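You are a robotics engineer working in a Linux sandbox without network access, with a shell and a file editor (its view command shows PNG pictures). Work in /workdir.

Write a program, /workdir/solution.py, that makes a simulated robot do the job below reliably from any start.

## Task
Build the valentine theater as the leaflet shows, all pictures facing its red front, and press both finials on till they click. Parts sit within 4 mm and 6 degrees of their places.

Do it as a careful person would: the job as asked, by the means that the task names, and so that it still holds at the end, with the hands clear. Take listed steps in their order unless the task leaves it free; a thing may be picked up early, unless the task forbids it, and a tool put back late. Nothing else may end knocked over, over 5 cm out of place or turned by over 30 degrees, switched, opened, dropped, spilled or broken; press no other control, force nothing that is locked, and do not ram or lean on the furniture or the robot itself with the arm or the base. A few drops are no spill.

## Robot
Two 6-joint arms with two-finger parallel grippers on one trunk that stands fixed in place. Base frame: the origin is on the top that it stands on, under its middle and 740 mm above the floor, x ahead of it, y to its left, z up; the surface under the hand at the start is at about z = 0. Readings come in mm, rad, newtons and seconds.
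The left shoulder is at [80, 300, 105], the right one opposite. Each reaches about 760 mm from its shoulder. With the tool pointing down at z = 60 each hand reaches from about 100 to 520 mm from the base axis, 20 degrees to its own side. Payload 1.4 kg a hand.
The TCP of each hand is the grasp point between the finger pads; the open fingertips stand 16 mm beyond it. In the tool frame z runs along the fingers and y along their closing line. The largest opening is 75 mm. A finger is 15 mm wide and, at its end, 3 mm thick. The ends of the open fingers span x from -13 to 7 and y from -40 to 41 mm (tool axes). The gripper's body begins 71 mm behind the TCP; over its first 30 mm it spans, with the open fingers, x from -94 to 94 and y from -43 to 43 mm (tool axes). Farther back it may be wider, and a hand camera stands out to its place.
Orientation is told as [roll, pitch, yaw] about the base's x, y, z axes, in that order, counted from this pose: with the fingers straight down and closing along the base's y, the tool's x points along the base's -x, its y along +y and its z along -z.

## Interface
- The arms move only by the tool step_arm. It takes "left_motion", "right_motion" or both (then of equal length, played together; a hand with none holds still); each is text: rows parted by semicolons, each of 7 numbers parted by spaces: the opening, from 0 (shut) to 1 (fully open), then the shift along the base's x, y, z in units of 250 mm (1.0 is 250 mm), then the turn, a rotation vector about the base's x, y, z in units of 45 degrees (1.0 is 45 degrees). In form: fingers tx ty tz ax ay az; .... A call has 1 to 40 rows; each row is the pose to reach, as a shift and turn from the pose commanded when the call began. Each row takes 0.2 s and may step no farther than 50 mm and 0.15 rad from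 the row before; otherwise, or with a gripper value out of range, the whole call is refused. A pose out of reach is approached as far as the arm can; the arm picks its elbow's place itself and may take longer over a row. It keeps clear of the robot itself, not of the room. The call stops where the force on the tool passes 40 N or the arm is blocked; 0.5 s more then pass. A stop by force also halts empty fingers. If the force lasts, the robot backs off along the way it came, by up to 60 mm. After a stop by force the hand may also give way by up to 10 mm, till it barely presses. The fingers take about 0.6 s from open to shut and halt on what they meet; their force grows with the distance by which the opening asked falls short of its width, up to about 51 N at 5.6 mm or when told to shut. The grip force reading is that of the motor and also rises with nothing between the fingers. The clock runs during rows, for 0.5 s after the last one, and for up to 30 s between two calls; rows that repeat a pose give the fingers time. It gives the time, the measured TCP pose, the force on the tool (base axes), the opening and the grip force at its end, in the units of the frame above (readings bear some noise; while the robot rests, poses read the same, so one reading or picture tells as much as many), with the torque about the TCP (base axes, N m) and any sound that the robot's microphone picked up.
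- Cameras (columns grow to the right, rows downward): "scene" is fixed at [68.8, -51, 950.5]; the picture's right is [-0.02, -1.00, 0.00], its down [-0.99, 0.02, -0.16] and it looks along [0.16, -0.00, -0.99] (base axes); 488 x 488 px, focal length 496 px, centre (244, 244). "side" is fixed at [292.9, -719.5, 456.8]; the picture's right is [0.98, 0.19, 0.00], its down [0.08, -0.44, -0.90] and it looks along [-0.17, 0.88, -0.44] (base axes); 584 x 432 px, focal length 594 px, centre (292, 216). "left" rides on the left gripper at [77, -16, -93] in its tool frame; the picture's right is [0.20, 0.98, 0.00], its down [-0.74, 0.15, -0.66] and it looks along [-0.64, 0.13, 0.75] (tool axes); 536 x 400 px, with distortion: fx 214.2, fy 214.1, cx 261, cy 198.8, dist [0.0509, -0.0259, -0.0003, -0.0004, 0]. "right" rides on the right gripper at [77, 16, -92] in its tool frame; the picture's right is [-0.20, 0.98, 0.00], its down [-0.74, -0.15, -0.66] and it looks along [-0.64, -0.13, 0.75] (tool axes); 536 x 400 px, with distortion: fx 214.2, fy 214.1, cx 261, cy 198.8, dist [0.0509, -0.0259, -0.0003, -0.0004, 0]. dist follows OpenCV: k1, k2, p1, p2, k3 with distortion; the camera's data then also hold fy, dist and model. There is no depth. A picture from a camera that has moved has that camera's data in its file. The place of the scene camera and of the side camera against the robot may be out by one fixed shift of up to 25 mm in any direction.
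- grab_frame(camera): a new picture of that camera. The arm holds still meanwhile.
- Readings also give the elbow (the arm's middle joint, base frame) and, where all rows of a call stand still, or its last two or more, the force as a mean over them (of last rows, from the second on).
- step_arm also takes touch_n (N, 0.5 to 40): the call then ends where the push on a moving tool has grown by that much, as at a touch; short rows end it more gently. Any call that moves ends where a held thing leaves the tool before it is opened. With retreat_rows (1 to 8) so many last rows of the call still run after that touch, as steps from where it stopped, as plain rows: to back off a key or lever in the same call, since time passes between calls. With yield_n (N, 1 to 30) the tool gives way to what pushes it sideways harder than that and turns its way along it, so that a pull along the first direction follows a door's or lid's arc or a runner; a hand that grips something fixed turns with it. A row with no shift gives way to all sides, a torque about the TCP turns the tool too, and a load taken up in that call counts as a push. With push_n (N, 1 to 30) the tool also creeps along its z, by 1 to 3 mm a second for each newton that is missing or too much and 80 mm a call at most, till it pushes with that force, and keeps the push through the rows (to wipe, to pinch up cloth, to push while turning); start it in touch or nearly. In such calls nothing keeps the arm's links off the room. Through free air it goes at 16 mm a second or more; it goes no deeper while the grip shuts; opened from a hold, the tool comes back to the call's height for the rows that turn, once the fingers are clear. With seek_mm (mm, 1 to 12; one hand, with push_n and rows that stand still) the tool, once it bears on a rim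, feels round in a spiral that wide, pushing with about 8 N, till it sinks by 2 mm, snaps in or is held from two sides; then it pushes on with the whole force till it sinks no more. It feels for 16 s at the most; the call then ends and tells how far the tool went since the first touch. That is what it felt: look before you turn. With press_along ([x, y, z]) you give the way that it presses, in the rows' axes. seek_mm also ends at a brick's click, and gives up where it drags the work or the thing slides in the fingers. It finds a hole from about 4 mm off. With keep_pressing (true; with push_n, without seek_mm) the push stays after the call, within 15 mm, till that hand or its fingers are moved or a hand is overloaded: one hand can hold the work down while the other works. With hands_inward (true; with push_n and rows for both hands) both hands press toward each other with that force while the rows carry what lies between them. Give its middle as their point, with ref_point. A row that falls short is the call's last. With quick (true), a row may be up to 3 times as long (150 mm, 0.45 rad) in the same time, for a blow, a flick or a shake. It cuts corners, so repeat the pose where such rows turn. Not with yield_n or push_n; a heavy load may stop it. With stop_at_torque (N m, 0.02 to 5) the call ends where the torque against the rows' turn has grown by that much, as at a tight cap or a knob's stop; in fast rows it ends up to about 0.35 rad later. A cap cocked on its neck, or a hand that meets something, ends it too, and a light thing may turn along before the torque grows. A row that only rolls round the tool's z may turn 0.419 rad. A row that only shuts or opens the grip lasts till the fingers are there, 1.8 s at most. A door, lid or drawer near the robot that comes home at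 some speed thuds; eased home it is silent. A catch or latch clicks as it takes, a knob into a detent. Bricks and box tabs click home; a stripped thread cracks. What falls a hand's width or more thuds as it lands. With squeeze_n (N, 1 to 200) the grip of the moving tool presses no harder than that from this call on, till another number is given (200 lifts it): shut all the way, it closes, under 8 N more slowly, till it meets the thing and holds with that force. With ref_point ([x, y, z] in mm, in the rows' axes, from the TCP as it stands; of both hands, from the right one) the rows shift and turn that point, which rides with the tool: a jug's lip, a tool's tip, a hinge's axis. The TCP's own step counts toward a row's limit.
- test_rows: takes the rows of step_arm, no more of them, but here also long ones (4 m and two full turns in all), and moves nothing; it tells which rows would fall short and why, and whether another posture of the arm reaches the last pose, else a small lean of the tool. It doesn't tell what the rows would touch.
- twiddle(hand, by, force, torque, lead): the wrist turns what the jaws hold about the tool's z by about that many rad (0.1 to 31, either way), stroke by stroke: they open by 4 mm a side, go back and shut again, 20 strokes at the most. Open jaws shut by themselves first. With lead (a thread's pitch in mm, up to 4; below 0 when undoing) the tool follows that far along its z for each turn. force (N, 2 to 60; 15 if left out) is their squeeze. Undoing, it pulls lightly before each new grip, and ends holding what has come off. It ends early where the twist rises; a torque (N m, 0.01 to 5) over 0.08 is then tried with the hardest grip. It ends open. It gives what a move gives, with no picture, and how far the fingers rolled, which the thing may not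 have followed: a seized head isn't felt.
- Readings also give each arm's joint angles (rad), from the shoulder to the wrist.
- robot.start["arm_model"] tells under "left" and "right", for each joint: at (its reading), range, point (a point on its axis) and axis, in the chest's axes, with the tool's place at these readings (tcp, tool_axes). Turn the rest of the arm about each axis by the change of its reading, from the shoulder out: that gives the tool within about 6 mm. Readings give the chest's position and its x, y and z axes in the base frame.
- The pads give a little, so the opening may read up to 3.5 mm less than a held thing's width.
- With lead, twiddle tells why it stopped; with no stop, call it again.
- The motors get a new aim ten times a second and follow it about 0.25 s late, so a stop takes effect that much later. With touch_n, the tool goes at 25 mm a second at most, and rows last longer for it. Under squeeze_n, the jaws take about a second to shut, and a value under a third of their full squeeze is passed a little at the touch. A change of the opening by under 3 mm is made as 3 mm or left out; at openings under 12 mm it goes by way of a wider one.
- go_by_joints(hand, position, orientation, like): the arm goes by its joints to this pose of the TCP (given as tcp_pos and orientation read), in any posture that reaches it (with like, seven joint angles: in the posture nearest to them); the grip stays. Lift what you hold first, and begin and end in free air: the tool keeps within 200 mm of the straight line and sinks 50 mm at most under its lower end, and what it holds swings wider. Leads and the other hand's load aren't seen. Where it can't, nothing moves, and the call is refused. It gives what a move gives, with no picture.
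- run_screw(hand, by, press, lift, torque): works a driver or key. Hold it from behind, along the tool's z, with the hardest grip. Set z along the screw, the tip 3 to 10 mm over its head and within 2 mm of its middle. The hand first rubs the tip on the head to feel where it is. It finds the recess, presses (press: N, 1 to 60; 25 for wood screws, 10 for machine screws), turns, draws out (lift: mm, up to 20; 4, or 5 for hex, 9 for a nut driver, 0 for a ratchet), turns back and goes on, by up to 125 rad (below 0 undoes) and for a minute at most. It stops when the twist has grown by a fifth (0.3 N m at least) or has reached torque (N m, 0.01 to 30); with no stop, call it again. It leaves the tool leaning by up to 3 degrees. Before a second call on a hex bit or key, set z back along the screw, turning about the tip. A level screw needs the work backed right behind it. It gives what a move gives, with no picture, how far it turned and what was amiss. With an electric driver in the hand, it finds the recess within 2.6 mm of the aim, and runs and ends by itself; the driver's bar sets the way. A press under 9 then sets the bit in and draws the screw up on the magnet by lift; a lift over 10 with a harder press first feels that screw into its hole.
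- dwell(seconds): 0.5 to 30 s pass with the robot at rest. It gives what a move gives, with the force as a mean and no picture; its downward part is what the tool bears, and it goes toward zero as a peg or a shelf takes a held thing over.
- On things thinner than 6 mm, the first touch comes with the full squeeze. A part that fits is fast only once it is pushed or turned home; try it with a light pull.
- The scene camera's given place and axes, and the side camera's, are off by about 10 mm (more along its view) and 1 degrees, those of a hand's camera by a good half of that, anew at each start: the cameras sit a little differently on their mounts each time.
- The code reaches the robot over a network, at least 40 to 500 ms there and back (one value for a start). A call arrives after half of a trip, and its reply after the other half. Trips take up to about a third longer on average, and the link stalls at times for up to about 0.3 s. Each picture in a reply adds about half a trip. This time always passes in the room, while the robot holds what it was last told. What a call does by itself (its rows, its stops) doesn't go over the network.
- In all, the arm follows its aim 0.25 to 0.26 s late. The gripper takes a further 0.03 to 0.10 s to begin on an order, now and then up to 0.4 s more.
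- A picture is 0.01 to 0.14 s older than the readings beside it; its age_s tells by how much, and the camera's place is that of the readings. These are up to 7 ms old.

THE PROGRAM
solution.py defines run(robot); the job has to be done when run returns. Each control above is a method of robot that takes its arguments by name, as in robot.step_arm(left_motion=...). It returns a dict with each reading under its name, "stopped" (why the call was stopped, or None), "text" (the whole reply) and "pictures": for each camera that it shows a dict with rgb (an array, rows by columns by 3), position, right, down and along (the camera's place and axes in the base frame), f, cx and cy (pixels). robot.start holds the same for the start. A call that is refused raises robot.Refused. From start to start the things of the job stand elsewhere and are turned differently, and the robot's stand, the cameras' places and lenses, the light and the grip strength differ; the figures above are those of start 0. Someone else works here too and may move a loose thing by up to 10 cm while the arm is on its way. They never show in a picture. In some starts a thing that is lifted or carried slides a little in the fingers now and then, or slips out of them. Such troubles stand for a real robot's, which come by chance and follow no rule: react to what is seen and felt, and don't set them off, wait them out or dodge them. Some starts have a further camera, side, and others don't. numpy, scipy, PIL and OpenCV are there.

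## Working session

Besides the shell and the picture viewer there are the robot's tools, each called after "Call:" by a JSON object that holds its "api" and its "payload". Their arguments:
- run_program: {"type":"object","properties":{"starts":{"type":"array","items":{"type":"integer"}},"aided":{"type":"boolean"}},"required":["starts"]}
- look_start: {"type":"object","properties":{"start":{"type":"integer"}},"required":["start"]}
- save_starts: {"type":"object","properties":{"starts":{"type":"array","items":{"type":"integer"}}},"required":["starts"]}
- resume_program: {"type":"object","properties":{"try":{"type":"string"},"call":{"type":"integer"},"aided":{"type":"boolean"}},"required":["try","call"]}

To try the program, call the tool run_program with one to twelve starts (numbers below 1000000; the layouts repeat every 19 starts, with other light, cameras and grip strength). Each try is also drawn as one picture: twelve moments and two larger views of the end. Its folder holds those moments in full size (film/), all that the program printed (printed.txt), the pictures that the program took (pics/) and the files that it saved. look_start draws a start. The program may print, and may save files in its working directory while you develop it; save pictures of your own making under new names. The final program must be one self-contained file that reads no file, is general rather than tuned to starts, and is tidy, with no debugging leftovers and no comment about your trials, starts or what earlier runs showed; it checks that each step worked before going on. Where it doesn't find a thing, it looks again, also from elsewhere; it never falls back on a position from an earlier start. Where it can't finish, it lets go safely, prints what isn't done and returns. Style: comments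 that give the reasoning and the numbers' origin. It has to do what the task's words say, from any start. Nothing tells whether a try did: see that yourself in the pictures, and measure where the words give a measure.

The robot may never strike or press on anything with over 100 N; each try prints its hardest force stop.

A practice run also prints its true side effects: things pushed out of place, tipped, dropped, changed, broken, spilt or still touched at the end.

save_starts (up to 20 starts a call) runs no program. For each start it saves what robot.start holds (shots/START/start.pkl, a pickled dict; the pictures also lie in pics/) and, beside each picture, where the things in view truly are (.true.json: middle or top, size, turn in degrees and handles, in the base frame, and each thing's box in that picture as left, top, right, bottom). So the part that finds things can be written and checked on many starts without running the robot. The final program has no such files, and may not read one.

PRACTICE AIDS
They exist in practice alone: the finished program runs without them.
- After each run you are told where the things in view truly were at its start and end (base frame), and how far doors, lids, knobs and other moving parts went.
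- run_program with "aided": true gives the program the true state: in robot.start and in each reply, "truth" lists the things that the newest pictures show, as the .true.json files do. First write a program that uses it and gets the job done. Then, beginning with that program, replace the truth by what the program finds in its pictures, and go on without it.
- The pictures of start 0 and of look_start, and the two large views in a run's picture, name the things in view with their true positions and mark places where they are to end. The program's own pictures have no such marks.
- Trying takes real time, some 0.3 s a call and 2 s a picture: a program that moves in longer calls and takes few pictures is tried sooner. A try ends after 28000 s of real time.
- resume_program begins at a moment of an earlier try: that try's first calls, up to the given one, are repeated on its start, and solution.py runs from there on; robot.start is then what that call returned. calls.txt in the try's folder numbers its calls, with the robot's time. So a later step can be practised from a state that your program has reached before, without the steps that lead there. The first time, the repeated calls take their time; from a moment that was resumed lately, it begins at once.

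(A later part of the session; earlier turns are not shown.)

Call:
{"api": "run_program", "payload": {"starts": [72,75,76,77,78,79,80,81,82,83,87,88], "aided": true}}

```text
start 72: the program ran to its end; ended at 1128 s after 696 calls; force stops 0; side effects: none; picture: runs/020_start72/film.png
truly, at the start (base frame, mm): grooved side wall middle [417.0, 190.0, 76.0], turned -90.0 degrees; grooved side wall middle [417.0, 270.0, 76.0], turned -90.0 degrees; red scenery card middle [393.0, -155.0, 60.0], turned -90.0 degrees; pink scenery card middle [317.0, -155.0, 60.0], turned -90.0 degrees; green scenery card middle [469.0, -155.0, 60.0], turned -90.0 degrees; yellow scenery card middle [355.0, -155.0, 60.0], turned -90.0 degrees; blue scenery card middle [434.0, -155.0, 60.0], turned -90.0 degrees; theater roof middle [257.0, 240.0, 17.0], turned -90.0 degrees; gold heart crest middle [245.0, -222.0, 35.0], turned -90.0 degrees; cat actor figure middle [245.0, -148.0, 43.0], turned -90.0 degrees; gold finial middle [270.0, -85.0, 23.0], turned -90.0 degrees; gold finial middle [218.0, -85.0, 23.0], turned -90.0 degrees; tea towel middle [343.0, 477.0, 22.0], its own corners [[479.0, 491.0, 1.0], [359.0, 539.0, 1.0], [216.0, 393.0, 1.0], [323.0, 530.0, 30.0]], 20% lying open; theater stage middle [343.0, 40.0, 16.0], turned -90.0 degrees; theater board middle [345.0, 40.0, 10.0], turned -90.0 degrees; theater leaflet middle [610.0, 40.0, 133.0], turned -90.0 degrees
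truly, at the end (base frame, mm): grooved side wall middle [355.0, -24.0, 82.0], turned 90.0 degrees; grooved side wall middle [355.0, 104.0, 82.0], turned -90.0 degrees; red scenery card middle [311.0, 40.0, 80.0], turned -90.0 degrees; pink scenery card middle [333.0, 40.0, 80.0], turned -90.0 degrees; green scenery card middle [355.0, 40.0, 80.0], turned -90.0 degrees; yellow scenery card middle [377.0, 40.0, 80.0], turned -90.0 degrees; blue scenery card middle [399.0, 40.0, 80.0], turned -90.0 degrees; theater roof middle [355.0, 40.0, 146.0], turned -90.0 degrees; gold heart crest middle [355.0, 40.0, 169.0], turned -90.0 degrees; cat actor figure middle [275.0, 9.0, 49.0], turned -90.0 degrees; gold finial middle [355.0, 106.0, 157.0], turned -86.0 degrees; gold finial middle [355.0, -26.0, 157.0], turned -176.0 degrees; tea towel middle [343.0, 477.0, 22.0], its own corners [[479.0, 491.0, 1.0], [359.0, 539.0, 1.0], [216.0, 393.0, 1.0], [323.0, 530.0, 30.0]], 20% lying open
The theater is built.

start 75: the program ran to its end; ended at 1179 s after 722 calls; force stops 0; side effects: none; picture: runs/020_start75/film.png
truly, at the start (base frame, mm): grooved side wall middle [367.0, 140.0, 76.0], turned -90.0 degrees; grooved side wall middle [367.0, 220.0, 76.0], turned -90.0 degrees; red scenery card middle [343.0, -205.0, 60.0], turned -90.0 degrees; pink scenery card middle [267.0, -205.0, 60.0], turned -90.0 degrees; green scenery card middle [419.0, -205.0, 60.0], turned -90.0 degrees; yellow scenery card middle [305.0, -205.0, 60.0], turned -90.0 degrees; blue scenery card middle [384.0, -205.0, 60.0], turned -90.0 degrees; theater roof middle [207.0, 190.0, 17.0], turned -90.0 degrees; gold heart crest middle [195.0, -272.0, 35.0],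 turned -90.0 degrees; cat actor figure middle [195.0, -198.0, 43.0], turned -90.0 degrees; gold finial middle [220.0, -135.0, 23.0], turned -90.0 degrees; gold finial middle [168.0, -135.0, 23.0], turned -90.0 degrees; tea towel middle [293.0, 427.0, 22.0], its own corners [[429.0, 441.0, 1.0], [309.0, 489.0, 1.0], [166.0, 343.0, 1.0], [273.0, 480.0, 30.0]], 20% lying open; theater stage middle [293.0, -10.0, 16.0], turned -90.0 degrees; theater board middle [295.0, -10.0, 10.0], turned -90.0 degrees; theater leaflet middle [560.0, -10.0, 133.0], turned -90.0 degrees
truly, at the end (base frame, mm): grooved side wall middle [305.0, -74.0, 82.0], turned 90.0 degrees; grooved side wall middle [305.0, 54.0, 82.0], turned -90.0 degrees; red scenery card middle [261.0, -11.0, 80.0], turned -90.0 degrees; pink scenery card middle [283.0, -11.0, 80.0], turned -90.0 degrees; green scenery card middle [305.0, -11.0, 80.0], turned -90.0 degrees; yellow scenery card middle [327.0, -11.0, 80.0], turned -90.0 degrees; blue scenery card middle [349.0, -11.0, 80.0], turned -90.0 degrees; theater roof middle [305.0, -10.0, 146.0], turned -90.0 degrees; gold heart crest middle [305.0, -11.0, 169.0], turned -90.0 degrees; cat actor figure middle [225.0, -41.0, 49.0], turned -90.0 degrees; gold finial middle [305.0, 56.0, 157.0], turned -70.0 degrees; gold finial middle [305.0, -76.0, 157.0], turned -70.0 degrees; tea towel middle [293.0, 427.0, 22.0], its own corners [[429.0, 441.0, 1.0], [309.0, 489.0, 1.0], [166.0, 343.0, 1.0], [273.0, 480.0, 30.0]], 20% lying open
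The theater is built.

start 76: the program ran to its end; ended at 1340 s after 815 calls; force stops 0; side effects: none; picture: runs/020_start76/film.png
truly, at the start (base frame, mm): grooved side wall middle [367.0, 140.0, 76.0], turned -90.0 degrees; grooved side wall middle [367.0, 220.0, 76.0], turned -90.0 degrees; red scenery card middle [343.0, -205.0, 60.0], turned -90.0 degrees; pink scenery card middle [267.0, -205.0, 60.0], turned -90.0 degrees; green scenery card middle [419.0, -205.0, 60.0], turned -90.0 degrees; yellow scenery card middle [305.0, -205.0, 60.0], turned -90.0 degrees; blue scenery card middle [384.0, -205.0, 60.0], turned -90.0 degrees; theater roof middle [207.0, 190.0, 17.0], turned -90.0 degrees; gold heart crest middle [195.0, -272.0, 35.0], turned -90.0 degrees; cat actor figure middle [195.0, -198.0, 43.0], turned -90.0 degrees; gold finial middle [236.0, -154.0, 16.0], turned 153.0 degrees; gold finial middle [153.0, -138.0, 16.0], turned 109.0 degrees; tea towel middle [293.0, 427.0, 22.0], its own corners [[429.0, 441.0, 1.0], [309.0, 489.0, 1.0], [166.0, 343.0, 1.0], [273.0, 480.0, 30.0]], 20% lying open; theater stage middle [293.0, -10.0, 16.0], turned -90.0 degrees; theater board middle [295.0, -10.0, 10.0], turned -90.0 degrees; theater leaflet middle [560.0, -10.0, 133.0], turned -90.0 degrees
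truly, at the end (base frame, mm): grooved side wall middle [305.0, -74.0, 82.0], turned 90.0 degrees; grooved side wall middle [306.0, 54.0, 82.0], turned -90.0 degrees; red scenery card middle [262.0, -10.0, 80.0], turned -90.0 degrees; pink scenery card middle [284.0, -10.0, 80.0], turned -90.0 degrees; green scenery card middle [306.0, -10.0, 80.0], turned -90.0 degrees; yellow scenery card middle [328.0, -10.0, 80.0], turned -90.0 degrees; blue scenery card middle [350.0, -10.0, 80.0], turned -90.0 degrees; theater roof middle [306.0, -10.0, 146.0], turned -90.0 degrees; gold heart crest middle [306.0, -10.0, 169.0], turned -90.0 degrees; cat actor figure middle [225.0, -41.0, 49.0], turned -90.0 degrees; gold finial middle [306.0, 56.0, 157.0], turned -153.0 degrees; gold finial middle [305.0, -76.0, 157.0], turned 163.0 degrees; tea towel middle [293.0, 427.0, 22.0], its own corners [[429.0, 441.0, 1.0], [309.0, 489.0, 1.0], [166.0, 343.0, 1.0], [273.0, 480.0, 30.0]], 20% lying open
The theater is built.

start 77: the program ran to its end; ended at 1243 s after 747 calls; force stops 0; side effects: none; picture: runs/020_start77/film.png
truly, at the start (base frame, mm): grooved side wall middle [417.0, 190.0, 76.0], turned -90.0 degrees; grooved side wall middle [417.0, 270.0, 76.0], turned -90.0 degrees; red scenery card middle [393.0, -155.0, 60.0], turned -90.0 degrees; pink scenery card middle [317.0, -155.0, 60.0], turned -90.0 degrees; green scenery card middle [470.0, -155.0, 60.0], turned -90.0 degrees; yellow scenery card middle [355.0, -155.0, 60.0], turned -90.0 degrees; blue scenery card middle [434.0, -155.0, 60.0], turned -90.0 degrees; theater roof middle [235.0, 289.0, 17.0], turned -24.0 degrees; gold heart crest middle [245.0, -222.0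, 35.0], turned -90.0 degrees; cat actor figure middle [245.0, -148.0, 43.0], turned -90.0 degrees; gold finial middle [288.0, -99.0, 16.0], turned -139.0 degrees; gold finial middle [218.0, -85.0, 23.0], turned -90.0 degrees; tea towel middle [343.0, 477.0, 22.0], its own corners [[479.0, 491.0, 1.0], [359.0, 539.0, 1.0], [216.0, 393.0, 1.0], [323.0, 530.0, 30.0]], 20% lying open; theater stage middle [343.0, 40.0, 16.0], turned -90.0 degrees; theater board middle [345.0, 40.0, 10.0], turned -90.0 degrees; theater leaflet middle [611.0, 31.0, 133.0], turned -90.0 degrees
truly, at the end (base frame, mm): grooved side wall middle [355.0, -24.0, 82.0], turned 90.0 degrees; grooved side wall middle [355.0, 104.0, 82.0], turned -90.0 degrees; red scenery card middle [312.0, 40.0, 80.0], turned -90.0 degrees; pink scenery card middle [333.0, 39.0, 80.0], turned -90.0 degrees; green scenery card middle [356.0, 39.0, 80.0], turned -90.0 degrees; yellow scenery card middle [377.0, 39.0, 80.0], turned -90.0 degrees; blue scenery card middle [399.0, 39.0, 80.0], turned -90.0 degrees; theater roof middle [355.0, 40.0, 146.0], turned -90.0 degrees; gold heart crest middle [355.0, 40.0, 169.0], turned -90.0 degrees; cat actor figure middle [275.0, 9.0, 49.0], turned -90.0 degrees; gold finial middle [355.0, 106.0, 157.0], turned 176.0 degrees; gold finial middle [355.0, -26.0, 157.0], turned -169.0 degrees; tea towel middle [343.0, 477.0, 22.0], its own corners [[479.0, 491.0, 1.0], [359.0, 539.0, 1.0], [216.0, 393.0, 1.0], [323.0, 530.0, 30.0]], 20% lying open
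The theater is built.

start 78: the program ran to its end; ended at 1198 s after 751 calls; force stops 0; side effects: none; picture: runs/020_start78/film.png
truly, at the start (base frame, mm): grooved side wall middle [571.0, 193.0, 76.0], turned -135.0 degrees; grooved side wall middle [627.0, 250.0, 76.0], turned -135.0 degrees; red scenery card middle [310.0, -34.0, 60.0], turned -135.0 degrees; pink scenery card middle [256.0, 20.0, 60.0], turned -135.0 degrees; green scenery card middle [364.0, -88.0, 60.0], turned -135.0 degrees; yellow scenery card middle [283.0, -7.0, 60.0], turned -135.0 degrees; blue scenery card middle [339.0, -63.0, 60.0], turned -135.0 degrees; theater roof middle [464.0, 431.0, 16.0], turned 119.0 degrees; gold heart crest middle [158.0, 23.0, 35.0], turned -135.0 degrees; cat actor figure middle [210.0, 76.0, 43.0], turned -135.0 degrees; gold finial middle [272.0, 103.0, 23.0], turned -135.0 degrees; gold finial middle [235.0, 139.0, 23.0], turned -135.0 degrees; theater stage middle [412.0, 139.0, 16.0], turned -135.0 degrees; theater board middle [414.0, 138.0, 10.0], turned -135.0 degrees; tea towel middle [721.0, 448.0, 22.0], its own corners [[828.0, 362.0, 1.0], [777.0, 481.0, 1.0], [572.0, 478.0, 1.0], [745.0, 500.0, 30.0]], 20% lying open; theater leaflet middle [601.0, -49.0, 133.0], turned -135.0 degrees
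truly, at the end (base frame, mm): grooved side wall middle [377.0, 86.0, 82.0], turned 45.0 degrees; grooved side wall middle [467.0, 176.0, 82.0], turned -135.0 degrees; red scenery card middle [391.0, 162.0, 80.0], turned -135.0 degrees; pink scenery card middle [406.0, 147.0, 80.0], turned -135.0 degrees; green scenery card middle [422.0, 131.0, 80.0], turned -135.0 degrees; yellow scenery card middle [437.0, 116.0, 80.0], turned -135.0 degrees; blue scenery card middle [453.0, 100.0, 80.0], turned -135.0 degrees; theater roof middle [422.0, 131.0, 146.0], turned 45.0 degrees; gold heart crest middle [422.0, 131.0, 169.0], turned -136.0 degrees; cat actor figure middle [343.0, 165.0, 49.0], turned -135.0 degrees; gold finial middle [469.0, 178.0, 157.0], turned -130.0 degrees; gold finial middle [375.0, 84.0, 157.0], turned -135.0 degrees; theater leaflet middle [601.0, -50.0, 133.0], turned -135.0 degrees; theater stage middle [413.0, 139.0, 16.0], turned -135.0 degrees
The theater is built.

start 79: the program ran to its end; ended at 1289 s after 723 calls; force stops 0; side effects: none; picture: runs/020_start79/film.png
truly, at the start (base frame, mm): grooved side wall middle [367.0, 190.0, 76.0], turned -90.0 degrees; grooved side wall middle [367.0, 270.0, 76.0], turned -90.0 degrees; red scenery card middle [343.0, -155.0, 60.0], turned -90.0 degrees; pink scenery card middle [267.0, -155.0, 60.0], turned -90.0 degrees; green scenery card middle [419.0, -155.0, 60.0], turned -90.0 degrees; yellow scenery card middle [305.0, -155.0, 60.0], turned -90.0 degrees; blue scenery card middle [384.0, -155.0, 60.0], turned -90.0 degrees; theater roof middle [207.0, 240.0, 17.0], turned -90.0 degrees; gold heart crest middle [195.0, -222.0, 35.0], turned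 -90.0 degrees; cat actor figure middle [195.0, -148.0, 43.0], turned -90.0 degrees; gold finial middle [220.0, -85.0, 23.0], turned -90.0 degrees; gold finial middle [168.0, -85.0, 23.0], turned -90.0 degrees; tea towel middle [293.0, 477.0, 22.0], its own corners [[429.0, 491.0, 1.0], [309.0, 539.0, 1.0], [166.0, 393.0, 1.0], [273.0, 530.0, 30.0]], 20% lying open; theater stage middle [293.0, 40.0, 16.0], turned -90.0 degrees; theater board middle [295.0, 40.0, 10.0], turned -90.0 degrees; theater leaflet middle [565.0, 29.0, 133.0], turned -91.0 degrees
truly, at the end (base frame, mm): grooved side wall middle [305.0, -23.0, 82.0], turned 90.0 degrees; grooved side wall middle [305.0, 104.0, 82.0], turned -90.0 degrees; red scenery card middle [261.0, 40.0, 80.0], turned -90.0 degrees; pink scenery card middle [283.0, 40.0, 80.0], turned -90.0 degrees; green scenery card middle [305.0, 40.0, 80.0], turned -90.0 degrees; yellow scenery card middle [327.0, 40.0, 80.0], turned -90.0 degrees; blue scenery card middle [349.0, 40.0, 80.0], turned -90.0 degrees; theater roof middle [304.0, 40.0, 146.0], turned -90.0 degrees; gold heart crest middle [304.0, 40.0, 169.0], turned -90.0 degrees; cat actor figure middle [225.0, 9.0, 49.0], turned -90.0 degrees; gold finial middle [305.0, 106.0, 157.0], turned -84.0 degrees; gold finial middle [305.0, -26.0, 157.0], turned 4.0 degrees; tea towel middle [293.0, 477.0, 22.0], its own corners [[429.0, 491.0, 1.0], [309.0, 539.0, 1.0], [166.0, 393.0, 1.0], [273.0, 530.0, 30.0]], 20% lying open
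Setback: the finial_b is not where it was seen.
The theater is built.

start 80: the program ran to its end; ended at 1191 s after 717 calls; force stops 0; side effects: none; picture: runs/020_start80/film.png
truly, at the start (base frame, mm): grooved side wall middle [417.0, 240.0, 76.0], turned -90.0 degrees; grooved side wall middle [417.0, 320.0, 76.0], turned -90.0 degrees; red scenery card middle [393.0, -105.0, 60.0], turned -90.0 degrees; pink scenery card middle [317.0, -105.0, 60.0], turned -90.0 degrees; green scenery card middle [470.0, -105.0, 60.0], turned -90.0 degrees; yellow scenery card middle [355.0, -105.0, 60.0], turned -90.0 degrees; blue scenery card middle [434.0, -105.0, 60.0], turned -90.0 degrees; theater roof middle [209.0, 326.0, 17.0], turned -82.0 degrees; gold heart crest middle [245.0, -172.0, 35.0], turned -90.0 degrees; cat actor figure middle [245.0, -98.0, 43.0], turned -90.0 degrees; gold finial middle [257.0, -59.0, 16.0], turned -98.0 degrees; gold finial middle [218.0, -35.0, 23.0], turned -90.0 degrees; theater stage middle [343.0, 90.0, 16.0], turned -90.0 degrees; theater board middle [345.0, 90.0, 10.0], turned -90.0 degrees; tea towel middle [343.0, 527.0, 22.0], its own corners [[479.0, 541.0, 1.0], [359.0, 589.0, 1.0], [216.0, 443.0, 1.0], [323.0, 580.0, 30.0]], 20% lying open; theater leaflet middle [610.0, 90.0, 133.0], turned -90.0 degrees
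truly, at the end (base frame, mm): grooved side wall middle [355.0, 26.0, 82.0], turned 90.0 degrees; grooved side wall middle [355.0, 154.0, 82.0], turned -90.0 degrees; red scenery card middle [311.0, 90.0, 80.0], turned -90.0 degrees; pink scenery card middle [333.0, 90.0, 80.0], turned -90.0 degrees; green scenery card middle [355.0, 90.0, 80.0], turned -90.0 degrees; yellow scenery card middle [378.0, 90.0, 80.0], turned -90.0 degrees; blue scenery card middle [400.0, 90.0, 80.0], turned -90.0 degrees; theater roof middle [356.0, 90.0, 146.0], turned -90.0 degrees; gold heart crest middle [356.0, 90.0, 169.0], turned -90.0 degrees; cat actor figure middle [275.0, 59.0, 49.0], turned -90.0 degrees; gold finial middle [355.0, 157.0, 157.0], turned -146.0 degrees; gold finial middle [355.0, 24.0, 157.0], turned -171.0 degrees; tea towel middle [343.0, 527.0, 22.0], its own corners [[479.0, 541.0, 1.0], [359.0, 589.0, 1.0], [216.0, 443.0, 1.0], [323.0, 580.0, 30.0]], 20% lying open
[466] STOP stopped stopped in row 7 (right hand): the held thing left the tool; the commanded pose is now the measured one
Setback: a part slipped out of the right hand.
Setback: the roof is not where it was seen.
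The theater is built.

start 81: the program ran to its end; ended at 1427 s after 649 calls; force stops 0; side effects: none; picture: runs/020_start81/film.png
truly, at the start (base frame, mm): grooved side wall middle [417.0, 290.0, 76.0], turned -90.0 degrees; grooved side wall middle [417.0, 370.0, 76.0], turned -90.0 degrees; red scenery card middle [393.0, -55.0, 60.0], turned -90.0 degrees; pink scenery card middle [317.0, -55.0, 60.0], turned -90.0 degrees; green scenery card middle [469.0, -55.0, 60.0], turned -90.0 degrees; yellow scenery card middle [355.0, -55.0, 60.0], turned -90.0 degrees; blue scenery card middle [434.0, -55.0, 60.0], turned -90.0 degrees; theater roof middle [257.0, 340.0, 17.0], turned -90.0 degrees; gold heart crest middle [245.0, -122.0, 35.0], turned -90.0 degrees; cat actor figure middle [245.0, -48.0, 43.0], turned -90.0 degrees; gold finial middle [270.0, 15.0, 23.0], turned -90.0 degrees; gold finial middle [218.0, 15.0, 23.0], turned -90.0 degrees; theater stage middle [343.0, 140.0, 16.0], turned -90.0 degrees; theater board middle [345.0, 140.0, 10.0], turned -90.0 degrees; theater leaflet middle [615.0, 128.0, 133.0], turned -90.0 degrees; tea towel middle [343.0, 577.0, 22.0], its own corners [[479.0, 591.0, 1.0], [359.0, 639.0, 1.0], [216.0, 493.0, 1.0], [323.0, 630.0, 30.0]], 20% lying open
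truly, at the end (base frame, mm): grooved side wall middle [355.0, 77.0, 82.0], turned 90.0 degrees; grooved side wall middle [355.0, 204.0, 82.0], turned -90.0 degrees; red scenery card middle [311.0, 141.0, 80.0], turned -90.0 degrees; pink scenery card middle [334.0, 140.0, 80.0], turned -90.0 degrees; green scenery card middle [356.0, 141.0, 80.0], turned -90.0 degrees; yellow scenery card middle [377.0, 141.0, 80.0], turned -90.0 degrees; blue scenery card middle [399.0, 141.0, 80.0], turned -90.0 degrees; theater roof middle [355.0, 140.0, 146.0], turned -90.0 degrees; gold heart crest middle [245.0, -122.0, 35.0], turned -90.0 degrees; cat actor figure middle [245.0, -48.0, 43.0], turned -90.0 degrees; gold finial middle [270.0, 15.0, 23.0], turned -90.0 degrees; gold finial middle [218.0, 15.0, 23.0], turned -90.0 degrees; tea towel middle [343.0, 577.0, 22.0], its own corners [[479.0, 591.0, 1.0], [359.0, 639.0, 1.0], [216.0, 493.0, 1.0], [323.0, 630.0, 30.0]], 20% lying open; theater stage middle [343.0, 140.0, 16.0], turned -90.0 degrees; theater board middle [345.0, 140.0, 10.0], turned -90.0 degrees
[485] STOP left hand out of reach, approached as far as the arm can row 9 (row 9: joint 4 at its end (1 is at the shoulder); short by 6.0 mm and 0.0 rad)
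Setback: the left hand was stopped: out of reach.
Setback: the roof is not where it was seen.
Setback: the roof is nowhere in sight.
Setback: the roof is nowhere in sight.
Setback: the roof is nowhere in sight.
Setback: the roof is nowhere in sight.
Setback: the roof is nowhere in sight.
Setback: the roof is nowhere in sight.
Setback: the roof is nowhere in sight.
Setback: no hand can bring the roof to its place.
Setback: the roof is nowhere in sight.
Setback: the roof is nowhere in sight.
Not in place: roof, finial_a, finial_b, cat, heart

start 82: the program ran to its end; ended at 1324 s after 805 calls; force stops 0; side effects: none; picture: runs/020_start82/film.png
truly, at the start (base frame, mm): grooved side wall middle [367.0, 90.0, 76.0], turned -90.0 degrees; grooved side wall middle [367.0, 170.0, 76.0], turned -90.0 degrees; red scenery card middle [343.0, -255.0, 60.0], turned -90.0 degrees; pink scenery card middle [267.0, -255.0, 60.0], turned -90.0 degrees; green scenery card middle [419.0, -255.0, 60.0], turned -90.0 degrees; yellow scenery card middle [305.0, -255.0, 60.0], turned -90.0 degrees; blue scenery card middle [384.0, -255.0, 60.0], turned -90.0 degrees; theater roof middle [207.0, 140.0, 17.0], turned -90.0 degrees; gold heart crest middle [195.0, -322.0, 35.0], turned -90.0 degrees; cat actor figure middle [195.0, -248.0, 43.0], turned -90.0 degrees; gold finial middle [208.0, -170.0, 16.0], turned -124.0 degrees; gold finial middle [168.0, -185.0, 23.0], turned -90.0 degrees; tea towel middle [293.0, 377.0, 22.0], its own corners [[429.0, 391.0, 1.0], [309.0, 439.0, 1.0], [166.0, 293.0, 1.0], [273.0, 430.0, 30.0]], 20% lying open; theater stage middle [293.0, -60.0, 16.0], turned -90.0 degrees; theater board middle [295.0, -60.0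, 10.0], turned -90.0 degrees; theater leaflet middle [564.0, -56.0, 133.0], turned -91.0 degrees
truly, at the end (base frame, mm): grooved side wall middle [305.0, -124.0, 82.0], turned 90.0 degrees; grooved side wall middle [305.0, 4.0, 82.0], turned -90.0 degrees; red scenery card middle [261.0, -61.0, 80.0], turned -90.0 degrees; pink scenery card middle [283.0, -61.0, 80.0], turned -90.0 degrees; green scenery card middle [305.0, -61.0, 80.0], turned -90.0 degrees; yellow scenery card middle [327.0, -61.0, 80.0], turned -90.0 degrees; blue scenery card middle [349.0, -61.0, 80.0], turned -90.0 degrees; theater roof middle [305.0, -60.0, 146.0], turned -90.0 degrees; gold heart crest middle [305.0, -61.0, 169.0], turned -90.0 degrees; cat actor figure middle [225.0, -91.0, 49.0], turned -90.0 degrees; gold finial middle [305.0, 6.0, 157.0], turned 109.0 degrees; gold finial middle [305.0, -126.0, 157.0], turned -58.0 degrees; tea towel middle [293.0, 377.0, 22.0], its own corners [[429.0, 391.0, 1.0], [309.0, 439.0, 1.0], [166.0, 293.0, 1.0], [273.0, 430.0, 30.0]], 20% lying open
The theater is built.

start 83: the program ran to its end; ended at 1431 s after 736 calls; force stops 0; side effects: none; picture: runs/020_start83/film.png
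truly, at the start (base frame, mm): grooved side wall middle [417.0, 190.0, 76.0], turned -90.0 degrees; grooved side wall middle [417.0, 270.0, 76.0], turned -90.0 degrees; red scenery card middle [393.0, -155.0, 60.0], turned -90.0 degrees; pink scenery card middle [317.0, -155.0, 60.0], turned -90.0 degrees; green scenery card middle [470.0, -155.0, 60.0], turned -90.0 degrees; yellow scenery card middle [355.0, -155.0, 60.0], turned -90.0 degrees; blue scenery card middle [434.0, -155.0, 60.0], turned -90.0 degrees; theater roof middle [230.0, 277.0, 17.0], turned -18.0 degrees; gold heart crest middle [245.0, -222.0, 35.0], turned -90.0 degrees; cat actor figure middle [245.0, -148.0, 43.0], turned -90.0 degrees; gold finial middle [278.0, -101.0, 16.0], turned -122.0 degrees; gold finial middle [218.0, -85.0, 23.0], turned -90.0 degrees; tea towel middle [343.0, 477.0, 22.0], its own corners [[479.0, 491.0, 1.0], [359.0, 539.0, 1.0], [216.0, 393.0, 1.0], [323.0, 530.0, 30.0]], 20% lying open; theater stage middle [343.0, 40.0, 16.0], turned -90.0 degrees; theater board middle [345.0, 40.0, 10.0], turned -90.0 degrees; theater leaflet middle [610.0, 40.0, 133.0], turned -90.0 degrees
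truly, at the end (base frame, mm): grooved side wall middle [355.0, -24.0, 82.0], turned 90.0 degrees; grooved side wall middle [356.0, 104.0, 82.0], turned -90.0 degrees; red scenery card middle [312.0, 41.0, 80.0], turned -90.0 degrees; pink scenery card middle [333.0, 41.0, 80.0], turned -90.0 degrees; green scenery card middle [355.0, 41.0, 80.0], turned -90.0 degrees; yellow scenery card middle [377.0, 41.0, 80.0], turned -90.0 degrees; blue scenery card middle [399.0, 40.0, 80.0], turned -90.0 degrees; theater roof middle [355.0, 40.0, 146.0], turned -90.0 degrees; gold heart crest middle [355.0, 40.0, 169.0], turned -90.0 degrees; cat actor figure middle [275.0, 9.0, 49.0], turned -90.0 degrees; gold finial middle [356.0, 107.0, 157.0], turned 170.0 degrees; gold finial middle [355.0, -26.0, 157.0], turned -168.0 degrees; tea towel middle [343.0, 477.0, 22.0], its own corners [[479.0, 491.0, 1.0], [359.0, 539.0, 1.0], [216.0, 393.0, 1.0], [323.0, 530.0, 30.0]], 20% lying open
The theater is built.

start 87: the program ran to its end; ended at 1167 s after 720 calls; force stops 0; side effects: none; picture: runs/020_start87/film.png
truly, at the start (base frame, mm): grooved side wall middle [417.0, 240.0, 76.0], turned -90.0 degrees; grooved side wall middle [417.0, 320.0, 76.0], turned -90.0 degrees; red scenery card middle [393.0, -105.0, 60.0], turned -90.0 degrees; pink scenery card middle [317.0, -105.0, 60.0], turned -90.0 degrees; green scenery card middle [469.0, -105.0, 60.0], turned -90.0 degrees; yellow scenery card middle [355.0, -105.0, 60.0], turned -90.0 degrees; blue scenery card middle [434.0, -105.0, 60.0], turned -90.0 degrees; theater roof middle [257.0, 290.0, 17.0], turned -90.0 degrees; gold heart crest middle [245.0, -172.0, 35.0],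 turned -90.0 degrees; cat actor figure middle [245.0, -98.0, 43.0], turned -90.0 degrees; gold finial middle [270.0, -35.0, 23.0], turned -90.0 degrees; gold finial middle [218.0, -35.0, 23.0], turned -90.0 degrees; theater stage middle [343.0, 90.0, 16.0], turned -90.0 degrees; theater board middle [345.0, 90.0, 10.0], turned -90.0 degrees; tea towel middle [343.0, 527.0, 22.0], its own corners [[479.0, 541.0, 1.0], [359.0, 589.0, 1.0], [216.0, 443.0, 1.0], [323.0, 580.0, 30.0]], 20% lying open; theater leaflet middle [610.0, 90.0, 133.0], turned -90.0 degrees
truly, at the end (base frame, mm): grooved side wall middle [355.0, 26.0, 82.0], turned 90.0 degrees; grooved side wall middle [356.0, 154.0, 82.0], turned -90.0 degrees; red scenery card middle [312.0, 91.0, 80.0], turned -90.0 degrees; pink scenery card middle [334.0, 91.0, 80.0], turned -90.0 degrees; green scenery card middle [356.0, 91.0, 80.0], turned -90.0 degrees; yellow scenery card middle [378.0, 91.0, 80.0], turned -90.0 degrees; blue scenery card middle [400.0, 91.0, 80.0], turned -90.0 degrees; theater roof middle [356.0, 90.0, 146.0], turned -90.0 degrees; gold heart crest middle [356.0, 90.0, 169.0], turned -89.0 degrees; cat actor figure middle [275.0, 59.0, 49.0], turned -90.0 degrees; gold finial middle [356.0, 157.0, 157.0], turned -176.0 degrees; gold finial middle [355.0, 24.0, 157.0], turned -93.0 degrees; tea towel middle [343.0, 527.0, 22.0], its own corners [[479.0, 541.0, 1.0], [359.0, 589.0, 1.0], [216.0, 443.0, 1.0], [323.0, 580.0, 30.0]], 20% lying open
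The theater is built.

start 88: the program ran to its end; ended at 178 s after 74 calls; force stops 0; side effects: none; picture: runs/020_start88/film.png
truly, at the start (base frame, mm): grooved side wall middle [417.0, 190.0, 76.0], turned -90.0 degrees; grooved side wall middle [417.0, 270.0, 76.0], turned -90.0 degrees; red scenery card middle [393.0, -155.0, 60.0], turned -90.0 degrees; pink scenery card middle [317.0, -155.0, 60.0], turned -90.0 degrees; green scenery card middle [469.0, -155.0, 60.0], turned -90.0 degrees; yellow scenery card middle [355.0, -155.0, 60.0], turned -90.0 degrees; blue scenery card middle [434.0, -155.0, 60.0], turned -90.0 degrees; theater roof middle [257.0, 240.0, 17.0], turned -90.0 degrees; gold heart crest middle [245.0, -222.0, 35.0], turned -90.0 degrees; cat actor figure middle [245.0, -148.0, 43.0], turned -90.0 degrees; gold finial middle [270.0, -85.0, 23.0], turned -90.0 degrees; gold finial middle [218.0, -85.0, 23.0], turned -90.0 degrees; tea towel middle [343.0, 477.0, 22.0], its own corners [[479.0, 491.0, 1.0], [359.0, 539.0, 1.0], [216.0, 393.0, 1.0], [323.0, 530.0, 30.0]], 20% lying open; theater stage middle [343.0, 40.0, 16.0], turned -90.0 degrees; theater board middle [345.0, 40.0, 10.0], turned -90.0 degrees; theater leaflet middle [610.0, 40.0, 133.0], turned -90.0 degrees
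truly, at the end (base frame, mm): grooved side wall middle [360.0, 109.0, 33.0], turned -107.0 degrees; grooved side wall middle [417.0, 270.0, 76.0], turned -90.0 degrees; red scenery card middle [393.0, -155.0, 60.0], turned -90.0 degrees; pink scenery card middle [317.0, -155.0, 60.0], turned -90.0 degrees; green scenery card middle [469.0, -155.0, 60.0], turned -90.0 degrees; yellow scenery card middle [355.0, -155.0, 60.0], turned -90.0 degrees; blue scenery card middle [434.0, -155.0, 60.0], turned -90.0 degrees; theater roof middle [257.0, 240.0, 17.0], turned -90.0 degrees; gold heart crest middle [245.0, -222.0, 35.0], turned -90.0 degrees; cat actor figure middle [245.0, -148.0, 43.0], turned -90.0 degrees; gold finial middle [270.0, -85.0, 23.0], turned -90.0 degrees; gold finial middle [218.0, -85.0, 23.0], turned -90.0 degrees; tea towel middle [343.0, 477.0, 22.0], its own corners [[479.0, 491.0, 1.0], [359.0, 539.0, 1.0], [216.0, 393.0, 1.0], [323.0, 530.0, 30.0]], 20% lying open
[68] STOP stopped stopped in row 17 (right hand): the held thing left the tool; the commanded pose is now the measured one
Setback: a part slipped out of the right hand.
Not in place: wall_a, wall_b, blue, yellow, green, pink, curtain, roof, finial_a, finial_b, cat, heart
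```

```bash
cd /workdir && ls && wc -l src/*.py && ls runs | tail -30
```

```text
dev
pics
runs
shots
solution.py
src
src_013
src_016
src_019
src_020
src_pre
start0
tmp
   100 src/a_geom.py
   200 src/b_model.py
   260 src/c_vision.py
    79 src/d_arm.py
   207 src/e_belief.py
   124 src/f_space.py
   138 src/g_hands.py
    54 src/h_survey.py
   112 src/i_eyes.py
   196 src/j_grasps.py
   572 src/k_job.py
  2042 total
017_start60
017_start61
017_start62
017_start63
017_start64
018_start61
019_start55
019_start61
019_start65
019_start66
019_start67
019_start68
019_start69
019_start70
019_start71
019_start72
019_start73
019_start74
020_start72
020_start75
020_start76
020_start77
020_start78
020_start79
020_start80
020_start81
020_start82
020_start83
020_start87
020_start88
```

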